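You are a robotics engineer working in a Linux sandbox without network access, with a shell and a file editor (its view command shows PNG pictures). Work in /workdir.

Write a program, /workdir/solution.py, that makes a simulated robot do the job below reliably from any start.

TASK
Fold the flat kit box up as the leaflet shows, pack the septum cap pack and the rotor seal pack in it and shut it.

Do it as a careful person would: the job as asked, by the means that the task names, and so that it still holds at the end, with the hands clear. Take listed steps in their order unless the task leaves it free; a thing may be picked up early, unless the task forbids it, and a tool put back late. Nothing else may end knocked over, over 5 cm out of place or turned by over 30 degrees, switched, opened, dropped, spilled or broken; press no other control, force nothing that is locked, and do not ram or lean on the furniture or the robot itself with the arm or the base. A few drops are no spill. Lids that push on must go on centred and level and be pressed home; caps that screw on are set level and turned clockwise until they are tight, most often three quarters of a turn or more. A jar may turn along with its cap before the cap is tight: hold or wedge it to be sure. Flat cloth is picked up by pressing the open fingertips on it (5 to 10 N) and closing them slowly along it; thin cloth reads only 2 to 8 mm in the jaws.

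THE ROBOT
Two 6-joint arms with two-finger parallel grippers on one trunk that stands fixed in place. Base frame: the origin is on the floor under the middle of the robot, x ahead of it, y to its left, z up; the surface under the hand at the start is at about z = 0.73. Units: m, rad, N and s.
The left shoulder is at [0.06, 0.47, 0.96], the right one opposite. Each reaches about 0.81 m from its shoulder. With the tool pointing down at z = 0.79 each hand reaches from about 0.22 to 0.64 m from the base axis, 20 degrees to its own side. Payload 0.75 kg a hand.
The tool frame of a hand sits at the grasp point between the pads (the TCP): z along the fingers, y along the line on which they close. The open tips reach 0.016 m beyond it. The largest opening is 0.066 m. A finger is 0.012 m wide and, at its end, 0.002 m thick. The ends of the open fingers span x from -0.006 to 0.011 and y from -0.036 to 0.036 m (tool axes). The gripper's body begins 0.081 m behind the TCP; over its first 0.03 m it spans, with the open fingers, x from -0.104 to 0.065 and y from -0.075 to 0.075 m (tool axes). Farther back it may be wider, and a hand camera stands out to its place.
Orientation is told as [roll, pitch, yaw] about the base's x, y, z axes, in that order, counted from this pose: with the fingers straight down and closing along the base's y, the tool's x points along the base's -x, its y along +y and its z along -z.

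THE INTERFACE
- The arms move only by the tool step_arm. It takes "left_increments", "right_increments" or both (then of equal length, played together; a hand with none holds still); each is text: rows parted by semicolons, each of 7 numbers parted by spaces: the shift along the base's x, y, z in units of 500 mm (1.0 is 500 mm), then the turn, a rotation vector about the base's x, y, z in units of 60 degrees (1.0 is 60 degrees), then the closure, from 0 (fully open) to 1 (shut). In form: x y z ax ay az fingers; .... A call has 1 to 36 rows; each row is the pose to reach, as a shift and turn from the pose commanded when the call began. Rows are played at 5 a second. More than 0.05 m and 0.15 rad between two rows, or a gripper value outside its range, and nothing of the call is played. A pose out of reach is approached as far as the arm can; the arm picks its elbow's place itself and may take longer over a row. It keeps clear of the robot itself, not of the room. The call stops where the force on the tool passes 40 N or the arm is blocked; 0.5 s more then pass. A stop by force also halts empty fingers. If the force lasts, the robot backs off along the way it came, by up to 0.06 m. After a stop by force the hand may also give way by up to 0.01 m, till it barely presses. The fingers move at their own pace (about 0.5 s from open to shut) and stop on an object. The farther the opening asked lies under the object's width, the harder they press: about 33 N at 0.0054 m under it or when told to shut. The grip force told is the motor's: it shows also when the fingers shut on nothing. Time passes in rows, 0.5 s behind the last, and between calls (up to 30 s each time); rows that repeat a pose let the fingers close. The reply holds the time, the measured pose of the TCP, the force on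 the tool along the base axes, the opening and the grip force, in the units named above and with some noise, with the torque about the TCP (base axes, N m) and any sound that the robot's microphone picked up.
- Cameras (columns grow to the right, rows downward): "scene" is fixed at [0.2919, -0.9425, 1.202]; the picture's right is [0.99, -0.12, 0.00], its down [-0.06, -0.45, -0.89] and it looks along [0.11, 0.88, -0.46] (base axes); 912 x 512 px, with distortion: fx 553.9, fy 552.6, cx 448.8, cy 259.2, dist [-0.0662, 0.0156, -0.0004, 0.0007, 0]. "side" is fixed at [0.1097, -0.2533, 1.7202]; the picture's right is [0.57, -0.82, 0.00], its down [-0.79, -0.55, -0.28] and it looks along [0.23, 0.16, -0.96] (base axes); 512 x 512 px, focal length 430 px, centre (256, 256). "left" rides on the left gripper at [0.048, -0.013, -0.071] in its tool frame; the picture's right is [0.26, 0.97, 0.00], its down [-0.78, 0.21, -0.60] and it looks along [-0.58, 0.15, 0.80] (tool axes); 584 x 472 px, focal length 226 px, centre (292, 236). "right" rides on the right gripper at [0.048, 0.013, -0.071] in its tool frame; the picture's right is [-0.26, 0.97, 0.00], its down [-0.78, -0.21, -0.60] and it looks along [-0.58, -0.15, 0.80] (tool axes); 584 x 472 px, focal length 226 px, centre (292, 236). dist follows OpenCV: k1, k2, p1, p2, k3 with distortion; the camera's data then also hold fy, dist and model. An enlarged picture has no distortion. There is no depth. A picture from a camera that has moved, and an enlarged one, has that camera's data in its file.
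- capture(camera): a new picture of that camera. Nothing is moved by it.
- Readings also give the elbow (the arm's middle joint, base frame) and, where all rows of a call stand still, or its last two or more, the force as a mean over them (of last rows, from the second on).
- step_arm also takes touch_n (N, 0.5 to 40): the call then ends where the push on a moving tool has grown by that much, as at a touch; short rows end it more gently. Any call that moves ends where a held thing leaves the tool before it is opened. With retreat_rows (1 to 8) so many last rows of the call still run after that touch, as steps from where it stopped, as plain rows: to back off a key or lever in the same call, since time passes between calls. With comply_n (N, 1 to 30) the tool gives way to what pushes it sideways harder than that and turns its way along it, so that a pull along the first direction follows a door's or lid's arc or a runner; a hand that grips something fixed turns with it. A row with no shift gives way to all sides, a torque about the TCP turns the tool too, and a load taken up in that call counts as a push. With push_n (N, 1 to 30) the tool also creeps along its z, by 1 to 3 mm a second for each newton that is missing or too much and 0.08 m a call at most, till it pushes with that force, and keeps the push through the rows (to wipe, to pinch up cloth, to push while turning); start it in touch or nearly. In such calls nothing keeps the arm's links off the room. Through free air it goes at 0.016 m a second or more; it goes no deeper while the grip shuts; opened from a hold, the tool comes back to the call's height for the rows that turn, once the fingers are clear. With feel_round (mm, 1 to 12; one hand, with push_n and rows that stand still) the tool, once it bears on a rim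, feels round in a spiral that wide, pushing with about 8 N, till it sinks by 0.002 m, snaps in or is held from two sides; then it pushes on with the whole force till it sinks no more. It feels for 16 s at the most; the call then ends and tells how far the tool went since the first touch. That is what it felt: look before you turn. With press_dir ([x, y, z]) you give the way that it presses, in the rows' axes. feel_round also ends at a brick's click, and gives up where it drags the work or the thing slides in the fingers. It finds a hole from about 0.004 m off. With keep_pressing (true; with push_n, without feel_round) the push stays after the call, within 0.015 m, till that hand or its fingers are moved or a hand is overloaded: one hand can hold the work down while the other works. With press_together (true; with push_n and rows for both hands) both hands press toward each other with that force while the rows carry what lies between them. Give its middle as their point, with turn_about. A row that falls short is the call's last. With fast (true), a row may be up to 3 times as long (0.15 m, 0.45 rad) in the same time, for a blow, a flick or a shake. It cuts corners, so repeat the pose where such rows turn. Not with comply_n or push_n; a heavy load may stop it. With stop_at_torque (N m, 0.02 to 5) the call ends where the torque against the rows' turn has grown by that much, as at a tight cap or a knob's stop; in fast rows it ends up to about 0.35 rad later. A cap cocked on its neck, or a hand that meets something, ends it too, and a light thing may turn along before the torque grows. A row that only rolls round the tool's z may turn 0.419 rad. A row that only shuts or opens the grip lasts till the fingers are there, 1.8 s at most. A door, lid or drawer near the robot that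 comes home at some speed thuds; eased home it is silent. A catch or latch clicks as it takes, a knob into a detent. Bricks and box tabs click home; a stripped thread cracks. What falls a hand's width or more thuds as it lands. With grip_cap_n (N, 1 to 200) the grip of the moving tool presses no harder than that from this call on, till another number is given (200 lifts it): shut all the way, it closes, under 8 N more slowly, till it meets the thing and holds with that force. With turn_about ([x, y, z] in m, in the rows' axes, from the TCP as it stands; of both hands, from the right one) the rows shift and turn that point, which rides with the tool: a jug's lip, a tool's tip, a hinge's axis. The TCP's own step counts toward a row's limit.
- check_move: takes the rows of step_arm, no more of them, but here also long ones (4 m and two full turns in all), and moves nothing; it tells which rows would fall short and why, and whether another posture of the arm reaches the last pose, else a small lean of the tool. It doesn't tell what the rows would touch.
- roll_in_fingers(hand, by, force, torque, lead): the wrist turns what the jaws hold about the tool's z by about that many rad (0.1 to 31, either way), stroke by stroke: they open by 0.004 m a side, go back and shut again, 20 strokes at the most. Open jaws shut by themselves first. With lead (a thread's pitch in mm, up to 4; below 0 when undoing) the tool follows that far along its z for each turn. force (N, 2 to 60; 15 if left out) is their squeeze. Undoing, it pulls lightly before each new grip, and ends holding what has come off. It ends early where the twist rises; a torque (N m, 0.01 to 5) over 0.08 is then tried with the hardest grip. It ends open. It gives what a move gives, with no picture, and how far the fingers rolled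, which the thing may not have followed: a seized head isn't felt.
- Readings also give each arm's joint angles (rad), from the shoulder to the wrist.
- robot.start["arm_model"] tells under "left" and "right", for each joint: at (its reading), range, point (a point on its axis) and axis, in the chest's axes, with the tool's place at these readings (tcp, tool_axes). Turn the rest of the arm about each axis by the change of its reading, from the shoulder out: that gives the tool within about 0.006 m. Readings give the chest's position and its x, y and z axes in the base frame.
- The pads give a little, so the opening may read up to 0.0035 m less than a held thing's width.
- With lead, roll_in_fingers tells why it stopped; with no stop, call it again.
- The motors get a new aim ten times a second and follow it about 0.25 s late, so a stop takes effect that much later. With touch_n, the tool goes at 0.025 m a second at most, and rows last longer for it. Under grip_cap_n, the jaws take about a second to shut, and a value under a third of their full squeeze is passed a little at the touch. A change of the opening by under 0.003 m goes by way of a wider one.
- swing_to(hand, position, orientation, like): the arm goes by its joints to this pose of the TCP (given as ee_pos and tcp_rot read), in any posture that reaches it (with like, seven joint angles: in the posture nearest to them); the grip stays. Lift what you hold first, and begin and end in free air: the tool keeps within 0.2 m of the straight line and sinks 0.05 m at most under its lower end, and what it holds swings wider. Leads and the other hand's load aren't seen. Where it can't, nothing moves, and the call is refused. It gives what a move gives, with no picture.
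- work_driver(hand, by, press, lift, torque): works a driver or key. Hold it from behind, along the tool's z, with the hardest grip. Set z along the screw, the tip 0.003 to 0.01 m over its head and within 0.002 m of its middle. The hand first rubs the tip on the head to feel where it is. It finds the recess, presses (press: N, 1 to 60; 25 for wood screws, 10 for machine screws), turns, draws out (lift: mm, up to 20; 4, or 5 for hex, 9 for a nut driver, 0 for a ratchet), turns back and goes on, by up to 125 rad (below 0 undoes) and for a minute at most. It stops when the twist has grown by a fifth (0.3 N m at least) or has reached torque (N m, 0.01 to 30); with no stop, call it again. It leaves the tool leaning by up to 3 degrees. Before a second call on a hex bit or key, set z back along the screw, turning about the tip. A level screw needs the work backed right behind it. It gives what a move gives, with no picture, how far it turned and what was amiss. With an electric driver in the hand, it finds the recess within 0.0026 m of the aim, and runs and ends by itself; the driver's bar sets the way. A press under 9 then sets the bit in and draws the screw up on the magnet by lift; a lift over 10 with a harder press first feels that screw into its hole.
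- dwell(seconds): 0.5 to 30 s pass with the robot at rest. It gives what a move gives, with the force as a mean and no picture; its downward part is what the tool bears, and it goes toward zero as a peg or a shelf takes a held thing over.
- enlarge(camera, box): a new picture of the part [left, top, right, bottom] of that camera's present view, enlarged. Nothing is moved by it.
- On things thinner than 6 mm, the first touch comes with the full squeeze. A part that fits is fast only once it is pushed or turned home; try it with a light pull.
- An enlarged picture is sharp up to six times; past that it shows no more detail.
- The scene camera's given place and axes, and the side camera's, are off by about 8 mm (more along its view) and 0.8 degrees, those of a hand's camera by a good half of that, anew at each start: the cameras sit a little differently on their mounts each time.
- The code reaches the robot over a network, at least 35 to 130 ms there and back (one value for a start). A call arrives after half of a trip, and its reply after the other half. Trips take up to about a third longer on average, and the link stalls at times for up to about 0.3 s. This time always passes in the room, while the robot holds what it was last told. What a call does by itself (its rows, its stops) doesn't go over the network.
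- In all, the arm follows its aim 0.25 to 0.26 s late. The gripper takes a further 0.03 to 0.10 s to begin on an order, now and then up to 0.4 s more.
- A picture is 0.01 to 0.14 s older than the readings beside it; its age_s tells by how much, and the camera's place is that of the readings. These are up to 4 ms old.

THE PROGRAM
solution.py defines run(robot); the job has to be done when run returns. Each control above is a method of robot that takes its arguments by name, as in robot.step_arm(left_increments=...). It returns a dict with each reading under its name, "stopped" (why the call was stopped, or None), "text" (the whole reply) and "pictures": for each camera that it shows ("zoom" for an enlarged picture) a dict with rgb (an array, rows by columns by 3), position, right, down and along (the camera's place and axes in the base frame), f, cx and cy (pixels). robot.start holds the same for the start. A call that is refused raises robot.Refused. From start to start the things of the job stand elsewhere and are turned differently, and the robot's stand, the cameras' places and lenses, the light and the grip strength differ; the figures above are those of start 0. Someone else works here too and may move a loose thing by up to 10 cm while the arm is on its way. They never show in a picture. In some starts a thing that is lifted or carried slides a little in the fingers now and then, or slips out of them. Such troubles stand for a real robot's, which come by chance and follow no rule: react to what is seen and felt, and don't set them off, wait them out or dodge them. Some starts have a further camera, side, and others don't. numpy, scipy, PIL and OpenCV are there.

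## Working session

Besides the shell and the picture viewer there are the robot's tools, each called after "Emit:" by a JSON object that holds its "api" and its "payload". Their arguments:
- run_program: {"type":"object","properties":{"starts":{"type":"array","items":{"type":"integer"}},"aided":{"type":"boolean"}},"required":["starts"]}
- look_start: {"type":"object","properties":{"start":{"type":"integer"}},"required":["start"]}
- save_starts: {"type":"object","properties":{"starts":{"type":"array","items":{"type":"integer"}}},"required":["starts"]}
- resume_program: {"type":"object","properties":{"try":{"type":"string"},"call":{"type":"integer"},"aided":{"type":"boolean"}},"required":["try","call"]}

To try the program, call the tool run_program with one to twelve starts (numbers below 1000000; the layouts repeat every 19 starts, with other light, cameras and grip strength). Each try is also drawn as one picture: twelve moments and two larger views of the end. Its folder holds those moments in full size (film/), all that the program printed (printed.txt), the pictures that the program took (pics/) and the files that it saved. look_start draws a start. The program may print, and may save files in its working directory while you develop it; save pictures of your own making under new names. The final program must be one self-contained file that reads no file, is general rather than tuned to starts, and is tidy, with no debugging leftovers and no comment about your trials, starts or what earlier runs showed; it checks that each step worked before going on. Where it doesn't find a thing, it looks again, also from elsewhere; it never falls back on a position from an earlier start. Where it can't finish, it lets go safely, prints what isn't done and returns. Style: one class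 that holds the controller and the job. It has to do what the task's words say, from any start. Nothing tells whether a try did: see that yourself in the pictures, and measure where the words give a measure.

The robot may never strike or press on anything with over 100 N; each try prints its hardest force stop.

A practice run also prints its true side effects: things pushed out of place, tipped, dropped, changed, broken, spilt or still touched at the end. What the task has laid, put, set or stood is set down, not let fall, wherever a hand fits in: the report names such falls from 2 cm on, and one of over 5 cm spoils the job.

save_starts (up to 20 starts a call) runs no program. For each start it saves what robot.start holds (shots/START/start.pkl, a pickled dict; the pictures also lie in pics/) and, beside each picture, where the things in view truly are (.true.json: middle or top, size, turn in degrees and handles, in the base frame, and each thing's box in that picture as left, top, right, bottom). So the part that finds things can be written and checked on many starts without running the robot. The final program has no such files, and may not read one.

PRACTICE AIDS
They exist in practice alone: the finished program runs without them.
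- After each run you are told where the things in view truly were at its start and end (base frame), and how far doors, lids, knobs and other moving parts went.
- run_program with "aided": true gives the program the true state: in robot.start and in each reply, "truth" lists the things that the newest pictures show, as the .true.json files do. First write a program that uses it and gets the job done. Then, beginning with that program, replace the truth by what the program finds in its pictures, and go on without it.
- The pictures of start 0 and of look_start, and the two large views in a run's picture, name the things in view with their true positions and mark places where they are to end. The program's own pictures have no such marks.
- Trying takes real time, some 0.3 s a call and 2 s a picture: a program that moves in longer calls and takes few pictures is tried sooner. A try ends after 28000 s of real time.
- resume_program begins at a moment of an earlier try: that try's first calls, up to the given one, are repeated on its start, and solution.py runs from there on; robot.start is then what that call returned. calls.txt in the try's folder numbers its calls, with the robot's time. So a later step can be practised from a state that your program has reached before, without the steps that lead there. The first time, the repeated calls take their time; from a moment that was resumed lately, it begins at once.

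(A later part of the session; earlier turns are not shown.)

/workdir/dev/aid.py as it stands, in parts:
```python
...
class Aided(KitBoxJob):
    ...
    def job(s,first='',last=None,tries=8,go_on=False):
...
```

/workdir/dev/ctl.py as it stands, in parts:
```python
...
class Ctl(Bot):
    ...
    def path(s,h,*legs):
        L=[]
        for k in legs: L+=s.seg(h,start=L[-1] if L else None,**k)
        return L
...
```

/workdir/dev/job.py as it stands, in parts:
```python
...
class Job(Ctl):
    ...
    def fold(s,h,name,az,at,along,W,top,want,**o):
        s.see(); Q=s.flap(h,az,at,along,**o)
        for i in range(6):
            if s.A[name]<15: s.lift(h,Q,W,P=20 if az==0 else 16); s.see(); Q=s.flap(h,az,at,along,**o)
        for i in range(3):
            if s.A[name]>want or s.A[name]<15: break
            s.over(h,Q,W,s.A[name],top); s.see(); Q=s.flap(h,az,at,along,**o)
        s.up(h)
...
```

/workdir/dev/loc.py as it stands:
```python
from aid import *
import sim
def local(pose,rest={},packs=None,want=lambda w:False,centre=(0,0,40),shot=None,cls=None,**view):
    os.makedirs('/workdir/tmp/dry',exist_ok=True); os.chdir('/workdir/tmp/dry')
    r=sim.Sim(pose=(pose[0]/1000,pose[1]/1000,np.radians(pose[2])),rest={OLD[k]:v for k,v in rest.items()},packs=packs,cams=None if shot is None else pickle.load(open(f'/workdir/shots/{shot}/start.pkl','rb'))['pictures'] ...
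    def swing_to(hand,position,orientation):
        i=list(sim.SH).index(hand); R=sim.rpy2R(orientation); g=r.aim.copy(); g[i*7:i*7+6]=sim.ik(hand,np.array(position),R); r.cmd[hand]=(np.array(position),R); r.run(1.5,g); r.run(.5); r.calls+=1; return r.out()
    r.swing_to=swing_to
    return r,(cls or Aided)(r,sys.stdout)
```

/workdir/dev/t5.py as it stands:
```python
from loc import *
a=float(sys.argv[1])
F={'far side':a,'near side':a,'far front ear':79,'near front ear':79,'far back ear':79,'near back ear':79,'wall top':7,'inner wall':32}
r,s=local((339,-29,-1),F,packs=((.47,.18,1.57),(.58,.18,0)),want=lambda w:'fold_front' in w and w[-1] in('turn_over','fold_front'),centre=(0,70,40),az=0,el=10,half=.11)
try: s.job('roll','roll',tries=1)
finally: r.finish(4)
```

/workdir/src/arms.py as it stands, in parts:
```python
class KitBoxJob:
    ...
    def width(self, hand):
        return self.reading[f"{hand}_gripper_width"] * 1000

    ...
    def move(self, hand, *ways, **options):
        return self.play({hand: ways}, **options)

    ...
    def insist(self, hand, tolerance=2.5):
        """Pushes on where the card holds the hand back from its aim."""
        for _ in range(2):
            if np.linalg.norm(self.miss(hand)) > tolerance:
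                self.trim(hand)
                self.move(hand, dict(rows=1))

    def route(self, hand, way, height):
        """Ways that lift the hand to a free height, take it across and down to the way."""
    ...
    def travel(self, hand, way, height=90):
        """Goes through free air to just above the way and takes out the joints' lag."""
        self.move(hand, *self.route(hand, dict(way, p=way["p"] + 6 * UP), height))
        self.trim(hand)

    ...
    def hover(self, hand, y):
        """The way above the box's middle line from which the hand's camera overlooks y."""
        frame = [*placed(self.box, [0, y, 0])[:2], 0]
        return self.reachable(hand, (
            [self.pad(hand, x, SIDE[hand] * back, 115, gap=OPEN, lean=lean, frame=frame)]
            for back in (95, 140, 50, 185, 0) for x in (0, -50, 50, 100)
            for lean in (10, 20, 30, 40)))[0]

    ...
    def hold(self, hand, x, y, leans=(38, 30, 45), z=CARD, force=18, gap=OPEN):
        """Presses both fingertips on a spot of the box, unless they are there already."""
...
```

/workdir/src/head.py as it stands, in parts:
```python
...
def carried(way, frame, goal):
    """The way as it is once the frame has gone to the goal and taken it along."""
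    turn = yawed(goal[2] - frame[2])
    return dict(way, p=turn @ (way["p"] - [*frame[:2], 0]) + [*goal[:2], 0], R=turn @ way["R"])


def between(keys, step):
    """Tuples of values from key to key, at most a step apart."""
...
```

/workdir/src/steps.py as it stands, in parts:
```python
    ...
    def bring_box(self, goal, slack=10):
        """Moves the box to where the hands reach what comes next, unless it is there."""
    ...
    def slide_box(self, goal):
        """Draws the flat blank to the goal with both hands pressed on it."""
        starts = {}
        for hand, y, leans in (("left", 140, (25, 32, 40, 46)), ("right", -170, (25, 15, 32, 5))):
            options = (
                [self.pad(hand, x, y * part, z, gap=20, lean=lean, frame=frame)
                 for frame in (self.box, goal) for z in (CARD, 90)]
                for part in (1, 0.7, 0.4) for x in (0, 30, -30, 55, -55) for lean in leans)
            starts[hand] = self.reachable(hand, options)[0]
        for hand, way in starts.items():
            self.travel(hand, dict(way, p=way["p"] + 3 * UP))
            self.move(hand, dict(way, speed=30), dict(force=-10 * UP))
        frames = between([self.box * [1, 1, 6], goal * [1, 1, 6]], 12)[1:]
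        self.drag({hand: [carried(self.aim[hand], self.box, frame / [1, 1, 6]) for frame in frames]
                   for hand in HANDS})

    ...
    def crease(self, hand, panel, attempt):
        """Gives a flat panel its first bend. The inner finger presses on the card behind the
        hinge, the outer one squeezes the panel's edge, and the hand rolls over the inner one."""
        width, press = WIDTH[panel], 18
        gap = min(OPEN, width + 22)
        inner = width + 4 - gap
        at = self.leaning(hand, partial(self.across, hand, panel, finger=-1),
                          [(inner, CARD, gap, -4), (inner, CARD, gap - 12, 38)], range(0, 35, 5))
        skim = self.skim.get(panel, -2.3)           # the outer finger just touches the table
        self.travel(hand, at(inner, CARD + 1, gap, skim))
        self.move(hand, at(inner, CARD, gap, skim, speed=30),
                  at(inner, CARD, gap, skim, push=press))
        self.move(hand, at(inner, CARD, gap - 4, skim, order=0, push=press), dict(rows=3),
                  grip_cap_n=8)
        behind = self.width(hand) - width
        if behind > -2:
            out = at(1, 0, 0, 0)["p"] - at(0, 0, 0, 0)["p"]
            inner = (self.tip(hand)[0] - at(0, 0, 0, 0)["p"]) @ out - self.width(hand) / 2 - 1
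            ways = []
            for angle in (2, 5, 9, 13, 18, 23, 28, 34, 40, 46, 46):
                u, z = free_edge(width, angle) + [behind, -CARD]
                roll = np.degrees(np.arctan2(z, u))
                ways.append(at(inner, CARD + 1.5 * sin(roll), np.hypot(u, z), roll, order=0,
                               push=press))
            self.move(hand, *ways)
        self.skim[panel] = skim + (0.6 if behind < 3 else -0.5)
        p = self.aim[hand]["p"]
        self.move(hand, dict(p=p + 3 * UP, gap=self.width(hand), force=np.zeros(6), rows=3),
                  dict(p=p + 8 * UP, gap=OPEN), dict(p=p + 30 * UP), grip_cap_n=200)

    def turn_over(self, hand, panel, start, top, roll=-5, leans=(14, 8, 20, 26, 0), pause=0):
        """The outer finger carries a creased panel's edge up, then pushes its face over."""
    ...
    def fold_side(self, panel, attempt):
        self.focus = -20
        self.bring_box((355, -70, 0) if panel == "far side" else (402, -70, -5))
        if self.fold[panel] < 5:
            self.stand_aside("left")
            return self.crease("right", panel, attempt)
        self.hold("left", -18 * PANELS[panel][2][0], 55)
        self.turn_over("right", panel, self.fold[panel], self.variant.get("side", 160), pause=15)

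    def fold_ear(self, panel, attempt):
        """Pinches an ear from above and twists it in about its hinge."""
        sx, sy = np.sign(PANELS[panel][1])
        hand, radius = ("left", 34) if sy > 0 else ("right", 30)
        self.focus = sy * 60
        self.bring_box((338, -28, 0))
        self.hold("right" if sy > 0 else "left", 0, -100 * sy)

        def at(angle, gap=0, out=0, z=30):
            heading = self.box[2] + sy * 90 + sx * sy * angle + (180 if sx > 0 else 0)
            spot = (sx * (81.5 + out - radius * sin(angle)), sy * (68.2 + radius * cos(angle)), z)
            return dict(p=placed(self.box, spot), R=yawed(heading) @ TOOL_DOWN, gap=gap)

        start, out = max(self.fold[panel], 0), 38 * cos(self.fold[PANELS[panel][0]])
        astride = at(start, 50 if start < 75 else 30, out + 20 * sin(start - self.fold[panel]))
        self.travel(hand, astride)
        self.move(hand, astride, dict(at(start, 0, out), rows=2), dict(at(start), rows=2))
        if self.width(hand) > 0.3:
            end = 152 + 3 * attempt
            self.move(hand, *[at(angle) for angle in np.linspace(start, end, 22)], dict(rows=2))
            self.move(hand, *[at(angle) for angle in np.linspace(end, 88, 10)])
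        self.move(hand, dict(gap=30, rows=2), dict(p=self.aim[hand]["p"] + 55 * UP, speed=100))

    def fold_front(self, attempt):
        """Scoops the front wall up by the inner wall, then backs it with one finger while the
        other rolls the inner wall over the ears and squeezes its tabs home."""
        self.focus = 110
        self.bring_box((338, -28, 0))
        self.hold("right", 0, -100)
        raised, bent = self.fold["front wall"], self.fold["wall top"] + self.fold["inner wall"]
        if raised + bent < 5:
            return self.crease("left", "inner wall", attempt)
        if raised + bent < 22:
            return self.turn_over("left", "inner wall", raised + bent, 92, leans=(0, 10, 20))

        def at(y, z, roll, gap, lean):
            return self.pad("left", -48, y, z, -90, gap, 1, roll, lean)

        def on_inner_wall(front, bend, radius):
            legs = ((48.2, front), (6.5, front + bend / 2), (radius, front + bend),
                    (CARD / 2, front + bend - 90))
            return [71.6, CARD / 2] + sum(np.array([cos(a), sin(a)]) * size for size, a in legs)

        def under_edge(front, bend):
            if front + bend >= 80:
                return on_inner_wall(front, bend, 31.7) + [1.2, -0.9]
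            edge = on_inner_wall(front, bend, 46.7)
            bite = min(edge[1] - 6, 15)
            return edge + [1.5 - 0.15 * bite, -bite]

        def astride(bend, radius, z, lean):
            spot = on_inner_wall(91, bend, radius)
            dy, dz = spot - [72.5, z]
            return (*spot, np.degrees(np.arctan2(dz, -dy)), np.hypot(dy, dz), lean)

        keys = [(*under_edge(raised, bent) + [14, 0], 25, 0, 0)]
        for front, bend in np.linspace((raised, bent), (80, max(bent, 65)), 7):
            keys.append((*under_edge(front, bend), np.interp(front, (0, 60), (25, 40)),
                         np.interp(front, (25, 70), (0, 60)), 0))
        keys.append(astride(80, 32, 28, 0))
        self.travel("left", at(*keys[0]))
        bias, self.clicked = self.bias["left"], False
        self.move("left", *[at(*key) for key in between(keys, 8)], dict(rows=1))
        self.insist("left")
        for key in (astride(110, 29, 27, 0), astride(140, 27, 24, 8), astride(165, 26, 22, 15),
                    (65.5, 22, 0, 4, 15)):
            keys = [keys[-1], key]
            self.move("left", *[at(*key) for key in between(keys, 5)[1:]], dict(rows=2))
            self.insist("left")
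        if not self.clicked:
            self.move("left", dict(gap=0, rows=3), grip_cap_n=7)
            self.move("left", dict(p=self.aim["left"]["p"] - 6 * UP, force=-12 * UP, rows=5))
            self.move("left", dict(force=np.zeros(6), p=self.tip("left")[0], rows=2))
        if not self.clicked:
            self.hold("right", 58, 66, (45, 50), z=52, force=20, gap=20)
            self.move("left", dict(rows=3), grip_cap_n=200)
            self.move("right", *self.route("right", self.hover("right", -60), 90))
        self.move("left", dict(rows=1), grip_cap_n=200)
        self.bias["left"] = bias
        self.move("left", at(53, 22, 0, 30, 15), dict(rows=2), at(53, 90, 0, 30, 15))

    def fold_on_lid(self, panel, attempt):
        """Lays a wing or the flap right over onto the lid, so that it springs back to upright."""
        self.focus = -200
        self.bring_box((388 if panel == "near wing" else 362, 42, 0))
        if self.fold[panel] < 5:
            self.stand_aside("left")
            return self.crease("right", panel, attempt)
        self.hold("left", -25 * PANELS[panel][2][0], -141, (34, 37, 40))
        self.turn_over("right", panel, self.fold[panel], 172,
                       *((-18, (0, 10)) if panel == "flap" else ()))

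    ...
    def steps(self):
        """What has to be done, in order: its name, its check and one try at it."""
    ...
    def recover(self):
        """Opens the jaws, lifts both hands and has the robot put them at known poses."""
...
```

View /workdir/tmp/a.png

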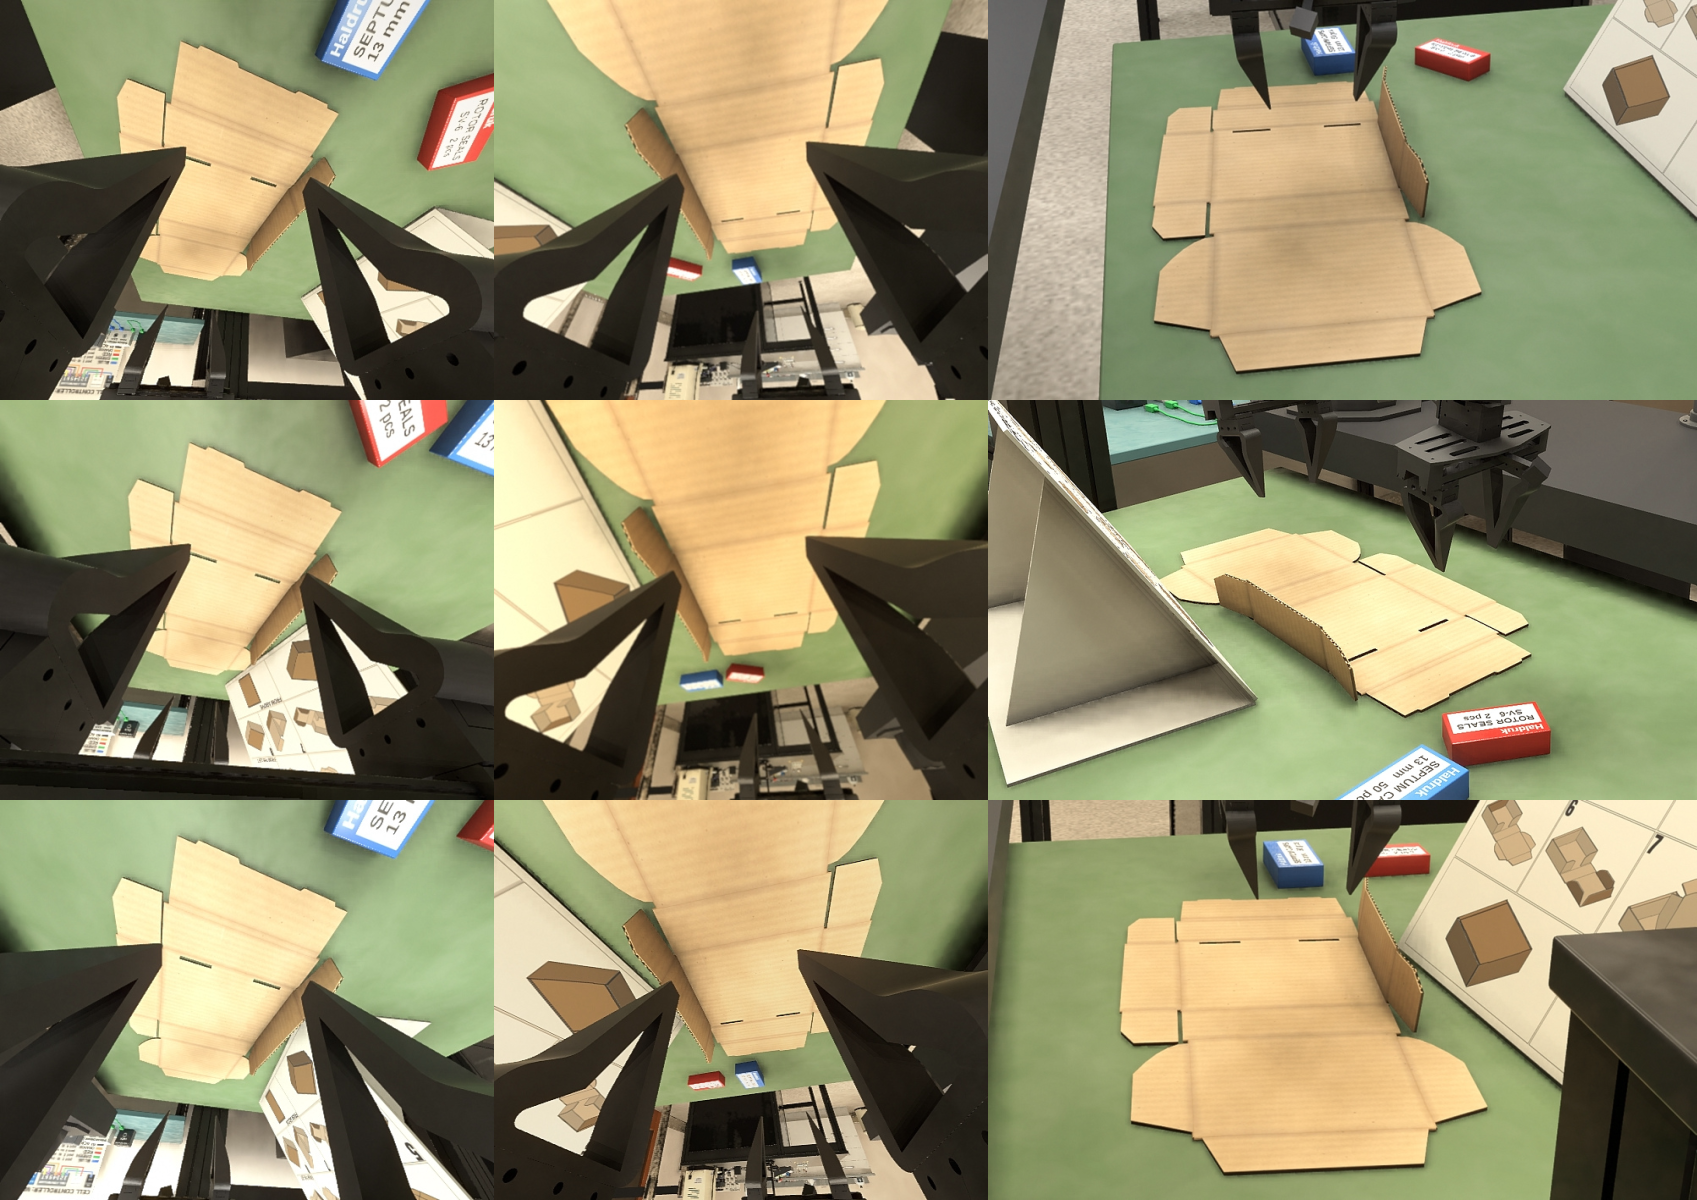

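```bash
cd /workdir; for s in 3 5 13; do tail -6 runs/054_start$s/trace.txt | cut -c1-210; done; grep -h "drag" runs/053_start{2,5}/trace.txt | cut -c1-200 | head -14
```

```text
136 r at[102 -32 25] e[-6 -5 -5] dR[-0.8 1.1 -0.1] F14 w66.0/66.0 g0 box[-16 -3  0] fs=0
138 slide_box/travel l at[ 0 140 15] e[-2 -2 1] dR[-0.2 -0.3 -0.3] F5 w19.7/20.0 g0 box[0 0 0] 
139 bring_box/slide_box l at[ 0 140  6] e[1 -2 1] dR[-0.4 0.1 -0. ] F21 w19.7/20.0 g0 box[0 -1 -1] 
140 slide_box/travel r at[ 0 -170  15] e[-5 -2 -1] dR[-0.4 0.9 -0.2] F7 w19.7/20.0 g0 box[1 -1 0] 
141 bring_box/slide_box r at[ 0 -170  6] e[4 1 0] dR[0.4 -0.7 0.1] F23 w20.0/20.0 g1 box[1 -1 0] 
142 slide_box/drag l at[ 7 138  8] e[0 0 0] dR[0. 0. 0.] F7 w19.4/19.4 g0 r at[ 10 -167  5] e[0 0 0] dR[0. 0. 0.] F5 w19.5/19.5 g0 box[6 1 0] 
140 r at[102 -32 25] e[-4 -4 -4] dR[-0.7 0.8 -0.1] F10 w65.6/66.0 g0 box[-7 -2 0] fs=0
142 slide_box/travel l at[ 0 140 15] e[-3 -2 0] dR[-0.1 -0.3 -0.5] F10 w20.2/20.0 g0 box[0 0 0] 
143 bring_box/slide_box l at[ 0 140  6] e[2 -2 0] dR[-0.4 0.3 -0.3] F15 w20.2/20.0 g0 box[0 0 0] 
144 slide_box/travel r at[ 0 -170  15] e[0 -1 -2] dR[-0.2 0.2 -0.1] F6 w20.0/20.0 g0 box[0 0 0] 
145 bring_box/slide_box r at[ 0 -170  6] e[3 1 -1] dR[-0.1 -0.4 0.1] F17 w20.4/20.0 g2 box[0 0 0] 
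146 slide_box/drag l at[15 144  6] e[0 0 0] dR[0. 0. 0.] F7 w20.2/20.2 g0 r at[ 18 -162  5] e[0 0 0] dR[0. 0. 0.] F10 w22.6/22.6 g0 box[13 7 0] 
127 r at[102 -32 25] e[-2 -5 -3] dR[-0.8 0.1 0.1] F9 w65.9/66.0 g0 box[-12 -5  0] fs=0
129 slide_box/travel l at[ 0 140 15] e[-1 -1 0] dR[0.3 0.5 -0.5] F11 w19.8/20.0 g0 box[0 0 0] 
130 bring_box/slide_box l at[ 0 140  6] e[5 -3 1] dR[-0.6 -0.8 0.3] F14 w19.6/20.0 g0 box[0 0 -1] 
131 slide_box/travel r at[ 0 -170  13] e[0 -4 -1] dR[-0.2 0.2 0.1] F5 w19.6/20.0 g0 box[0 0 -1] 
132 bring_box/slide_box r at[ 0 -170  4] e[-2 -3 -2] dR[-0.6 0.2 -0.3] F15 w19.8/20.0 g0 box[0 0 -1] 
133 slide_box/drag l at[ 6 138  6] e[0 0 0] dR[0. 0. 0.] F6 w19.7/19.7 g0 r at[ 0 -172  1] e[0 0 0] dR[0. 0. 0.] F6 w19.6/19.6 g0 box[1 1 0] 
74 slide_box/drag l at[31 192  6] e[-10 -2  0] dR[0.3 0.6 -1.3] F10 w19.9/20.0 g0 r at[ -1 -116  6] e[11 -13  0] dR[-0.5 -0.8 -2.5] F18 w19.3/20.0 g0 box[14 40 -1] 
75 slide_box/drag l at[45 194  6] e[-15 -5 -1] dR[0.5 0.6 -2. ] F25 w20.0/20.0 g0 r at[-14 -100  6] e[ 8 -14  0] dR[-0.8 -0.6 -2.1] F9 w19.0/20.0 g0 box[18 41 0] 
76 slide_box/drag r at[ -5 -104  6] e[-2 -7 -1] dR[-0.1 0.6 -1.3] F29 w19.5/20.0 g0 box[18 41 0] 
77 slide_box/drag l at[31 189 76] e[0 0 -1] dR[-0.2 0.2 0. ] F7 w20.3/20.0 g0 r at[ -7 -111  76] e[2 2 1] dR[0.2 0.1 -0.4] F8 w19.5/20.0 g0 box[18 41 0] 
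66 slide_box/drag l at[-10 211  6] e[-5 -2 0] dR[-0.  0.2 -0.8] F11 w19.7/20.0 g0 r at[-38 -97  6] e[7 -8 0] dR[-0.4 -0.8 -1.5] F10 w19.9/20.0 g0 box[-19 61 -1] 
67 slide_box/drag r at[-48 -86  6] e[9 -9 0] dR[-0.5 -1.1 -1.4] F10 w19.4/20.0 g0 box[-20 62  0] 
68 slide_box/drag l at[-14 211 76] e[-1 -3 1] dR[-0.2 0.2 -0.1] F8 w19.7/20.0 g0 r at[-39 -95 76] e[3 1 1] dR[0.3 -0.2 0.2] F8 w20.2/20.0 g0 box[-20 62  0] 
```

```bash
cd /workdir; python - <<'E'
p='src/steps.py'; s=open(p).read()
a=s.index('    def fold_front('); b=s.index('    def fold_on_lid(')
s=s[:a]+'''    def fold_front(self, attempt):
        self.focus = 110
        self.bring_box((340, -28, 0))
        raised, bent = self.fold["front wall"], self.fold["wall top"] + self.fold["inner wall"]
        if raised + bent >= 22:
            self.hold("right", 0, -40, gap=4)
            return (self.raise_front if raised < 35 else self.roll_front)(raised, bent)
        self.hold("right", 0, -100)
        if raised + bent < 5:
            return self.crease("left", "inner wall", attempt)
        self.turn_over("left", "inner wall", raised + bent, 92, leans=(0, 10, 20))

    def on_inner_wall(self, front, bend, radius, out=CARD / 2):
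        """y and z of a point on the inner wall, out from its middle toward its outer face."""
        legs = ((48.2, front), (6.5, front + min(bend / 2, 15)), (radius, front + bend),
                (out, front + bend - 90))
        return [71.6, CARD / 2] + sum(np.array([cos(a), sin(a)]) * size for size, a in legs)

    def raise_front(self, raised, bent):
        """Pinches the inner wall and draws the front wall up by it."""
        def at(front, bend, gap=0, out=0):
            y, z = self.on_inner_wall(front, bend, 26, 0)
            return self.pad("left", -50, y + out, z, -90, gap, roll=90 - front - bend)

        start = (raised, max(bent, 60 - raised))
        self.travel("left", at(*start, 50, 12), 110)
        self.move("left", at(*start, 50, 12), at(*start, 44, 4), dict(at(*start), rows=3))
        if self.width("left") > 0.3:
            self.move("left", *[at(*key) for key in between([start, (92, 12)], 6)], dict(rows=4))
            self.move("left", *[at(*key) for key in between([(92, 12), (58, 28)], 8)])
        self.move("left", dict(gap=40, rows=2), dict(p=self.aim["left"]["p"] + 40 * UP))

    def roll_front(self, raised, bent):
        """Backs the front wall with one finger while the other rolls the inner wall over the
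        ears; then the right hand presses the wall's top down until the tabs click home."""
        def at(y, z, roll, gap, lean):
            return self.pad("left", -48, y, z, -90, gap, 1, roll, lean)

        def astride(bend, radius, z, lean):
            spot = self.on_inner_wall(91, bend, radius)
            dy, dz = spot - [72.5, z]
            return (*spot, np.degrees(np.arctan2(dz, -dy)), np.hypot(dy, dz), lean)

        keys = [(*self.on_inner_wall(raised, bent, 32, 16), 25, 0, 0)]
        for front, bend in np.linspace((raised, bent), (80, max(bent, 65)), 7):
            keys.append((*self.on_inner_wall(front, bend, 32, 3), np.interp(front, (35, 70), (25, 40)),
                         np.interp(front, (50, 72), (0, 60)), 0))
        keys.append(astride(80, 32, 28, 0))
        self.travel("left", at(*keys[0]), 110)
        bias, self.clicked = self.bias["left"], False
        self.move("left", *[at(*key) for key in between(keys, 8)], dict(rows=1))
        self.insist("left")
        for key in (astride(110, 29, 27, 0), astride(140, 27, 24, 6), astride(165, 26, 23, 12),
                    (65.5, 23, 0, 4, 12)):
            keys = [keys[-1], key]
            self.move("left", *[at(*key) for key in between(keys, 5)[1:]], dict(rows=2))
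            self.insist("left")
        self.bias["left"] = bias
        if not self.clicked:
            self.move("left", dict(at(63, 23, 0, 10, 12), rows=2))
            self.hold("right", 58, 67, (45, 50), z=52, force=18, gap=20)
            for dy, gap in ((0, 4), (0, 10), (3, 10), (3, 4), (-3, 10), (-3, 4)):
                if not self.clicked:
                    self.move("left", dict(at(68 + dy - gap / 2, 23, 0, gap, 12), rows=3))
            self.move("right", *self.route("right", self.hover("right", -60), 90))
        self.move("left", at(53, 23, 0, 30, 12), dict(rows=2), at(53, 90, 0, 30, 12))

'''+s[b:]
s=s.replace("width, press = WIDTH[panel], 18","width, press = WIDTH[panel], self.variant.get('press', 17)")
s=s.replace("skim = self.skim.get(panel, -2.3) ","skim = self.skim.get(panel, -3.2) ")
s=s.replace("grip_cap_n=8)","grip_cap_n=self.variant.get('cap', 11))")
s=s.replace("self.skim[panel] = skim + (0.6 if behind < 3 else -0.5)","self.skim[panel] = skim + (0.6 if behind < 3 else -0.4 if behind > 11 else 0)")
s=s.replace('self.variant.get("side", 160), pause=15)','164 if panel == "far side" else 159, pause=15)')
s=s.replace('''            self.move(hand, dict(way, speed=30), dict(force=-10 * UP))
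''','''            ahead = (carried(way, self.box, goal)["p"] - way["p"]) @ (way["p"] - SHOULDER[hand]) > 0
            self.move(hand, dict(way, speed=30), dict(force=-(7 if ahead else 10) * UP))
''')
s=s.replace("self.bring_box((338, -28, 0))","self.bring_box((340, -28, 0))")
open(p,'w').write(s)
E
cd dev; sed -i 's/tries=1/tries=2/; s/in(.turn_over.,.fold_front.)/in("raise_front","roll_front","hold")/' t5.py; python t5.py 86; cut -c1-200 ../tmp/dry/trace.txt | tail -36; ls ../tmp/dry
```

```text
4 t=8 survey: top=7 in=32 fs=87 ffe=79 fbe=79 ns=87 nfe=79 nbe=79 [339. -29.  -1.]
13 t=33 front: front=40 ffe=82 nfe=82 [341. -31.  -1.]
   TEXT 28 heard: click
32 t=69 front: front=90 top=90 in=90 fs=89 ffe=90 ns=89 nfe=90 [342. -29.   0.]
3 l at[-2 155 116] e[0 0 0] dR[0. 0. 0.] F0 w66.0/66.0 g0 r at[ 2 -115 116] e[0 0 0] dR[-0. -0. -0.] F0 w66.0/66.0 g0 box[0 0 0] top=7 in=32 fs=87 ffe=79 fbe=79 ns=87 nfe=79 nbe=79
# 4 t=8 survey: top=7 in=32 fs=87 ffe=79 fbe=79 ns=87 nfe=79 nbe=79 [339. -29.  -1.]
5 hold/travel r at[ 0 -40 16] e[-1 0 -1] dR[-0.1 0.1 0. ] F0 w4.0/4.0 g0 box[0 0 0] 
6 fold_front/hold r at[ 0 -40  7] e[0 0 0] dR[-0.  0. -0.1] F25 w4.0/4.0 g0 box[0 0 0] 
7 raise_front/travel l at[-50 151 32] e[1 -1 1] dR[-0.1 -0.1 -0. ] F0 w50.0/50.0 g0 box[0 0 0] 
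8 fold_front/raise_front l at[-50 139 26] e[-1 1 1] dR[-0.1 0.1 -0.1] F7 w2.5/0.0 g19 box[1 -1 0] in=54
9 fold_front/raise_front l at[-50 63 81] e[0 6 1] dR[1.5 0.6 0.2] F15 w2.4/0.0 g19 box[1 -1 0] front=83 top=4 in=18 ffe=89 nfe=89
10 fold_front/raise_front l at[-50 101 74] e[1 3 -1] dR[0.4 0.2 0. ] F1 w2.4/0.0 g19 box[2 -1 0] front=55 in=26 ffe=85 nfe=85
11 fold_front/raise_front l at[-50 101 114] e[0 2 -2] dR[0.1 0.3 0.2] F0 w40.0/40.0 g0 box[2 -1 0] front=40 top=7 in=32 ffe=83 nfe=83
12 l at[-2 205 116] e[-1 0 -2] dR[0.1 0.2 -0. ] F0 w66.0/66.0 g0 box[2 -2 0] 
# 13 t=33 front: front=40 ffe=82 nfe=82 [341. -31.  -1.]
14 roll_front/travel l at[-48 134 72] e[0 0 0] dR[0. 0. 0.] F0 w-1.3/0.0 g8 box[0 -1 0] 
15 fold_front/roll_front l at[-48 55 45] e[0 0 1] dR[-0.2 0.2 0. ] F3 w49.2/49.0 g0 box[0 -1 -1] front=88 top=19 in=62 ffe=89 nfe=89
16 fold_front/roll_front l at[-48 57 37] e[0 0 1] dR[-0.1 0.1 -0. ] F4 w37.5/37.0 g2 box[0 -1 0] in=91
17 fold_front/roll_front l at[-48 62 31] e[1 -1 3] dR[-0.3 -0.1 0. ] F5 w25.3/24.7 g2 box[0 -1 0] in=116
18 roll_front/insist l at[-48 62 31] e[1 -1 3] dR[-0.3 -0.2 0. ] F5 w25.3/24.7 g2 box[0 -1 0] 
19 roll_front/insist l at[-48 62 31] e[1 -1 3] dR[-0.3 -0.2 0.1] F4 w25.2/24.7 g1 box[0 -1 0] 
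20 fold_front/roll_front l at[-48 67 28] e[2 -3 5] dR[-1. -0.  0.1] F6 w20.2/13.9 g19 box[0 -2 0] top=13 in=132 fs=89 ns=89
21 roll_front/insist l at[-48 67 28] e[1 -3 5] dR[-1.  0.  0.1] F5 w19.8/13.9 g18 box[0 -2 -1] top=9 in=135
22 roll_front/insist l at[-48 67 28] e[1 -3 5] dR[-1.  0.  0.1] F16 w19.8/13.9 g18 box[0 -2 0] 
23 fold_front/roll_front l at[-48 68 24] e[1 -2 -4] dR[-0.2 -0.3 -0.1] F11 w8.6/6.5 g7 box[-1 -3 0] front=91 top=57 in=121
24 roll_front/insist l at[-48 68 24] e[1 -2 -6] dR[-0.2 -0.2 -0.2] F1 w8.6/6.5 g6 box[-1 -3 0] top=55 in=124
25 roll_front/insist l at[-48 68 24] e[0 -1 -7] dR[0.  0.1 -0.1] F2 w8.3/6.5 g5 box[-1 -2 0] 
26 fold_front/roll_front l at[-48 68 24] e[0 -2 -6] dR[-0.1 0.1 -0.2] F2 w10.5/10.0 g2 box[-1 -2 0] in=120
27 hold/travel r at[58 67 65] e[-1 -1 -2] dR[-0.1 0.2 -0. ] F0 w20.0/20.0 g0 box[-2 -1 0] 
#    TEXT 28 heard: click
28 roll_front/hold r at[58 67 56] e[0 -2 -8] dR[-0.6 0.4 -0.2] F12 w20.1/20.0 g0 box[1 1 0] top=90 in=90
29 fold_front/roll_front r at[ 2 -155 116] e[1 2 1] dR[0.3 -0.2 0. ] F0 w66.0/66.0 g0 box[1 2 0] 
30 fold_front/roll_front l at[-48 68 91] e[0 0 -2] dR[0.1 0.1 -0. ] F0 w30.0/30.0 g0 box[1 2 0] 
31 l at[-2 205 116] e[0 0 -2] dR[0.1 0.2 -0. ] F0 w66.0/66.0 g0 r at[ 2 -115 116] e[1 1 2] dR[0.4 -0.3 0. ] F0 w66.0/66.0 g0 box[1 2 0] 
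# 32 t=69 front: front=90 top=90 in=90 fs=89 ffe=90 ns=89 nfe=90 [342. -29.   0.]
hist.pkl
log.txt
looks.pkl
marks.pkl
trace.txt
```

```bash
cd /workdir; python - <<'E'
p='src/steps.py'; s=open(p).read()
s=s.replace('''            self.move("left", *[at(*key) for key in between([start, (92, 12)], 6)], dict(rows=4))
''','''            bias = self.bias["left"]
            self.move("left", *[at(*key) for key in between([start, (92, 12)], 6)], dict(rows=1))
            self.insist("left")
            self.bias["left"] = bias
''')
open(p,'w').write(s)
E
cat > solution.py <<'E'
import sys,os
sys.path.insert(0,'/workdir/dev')
from aid import *
def run(robot):
    s=Aided(robot); st=int(os.getcwd().split('start')[-1]); s.variant=dict(cap={1:12.5,3:12.5,17:12.5}.get(st,11))
    s.job(tries=7,go_on=False); s.recover()
E
```

```text
(no output)
```

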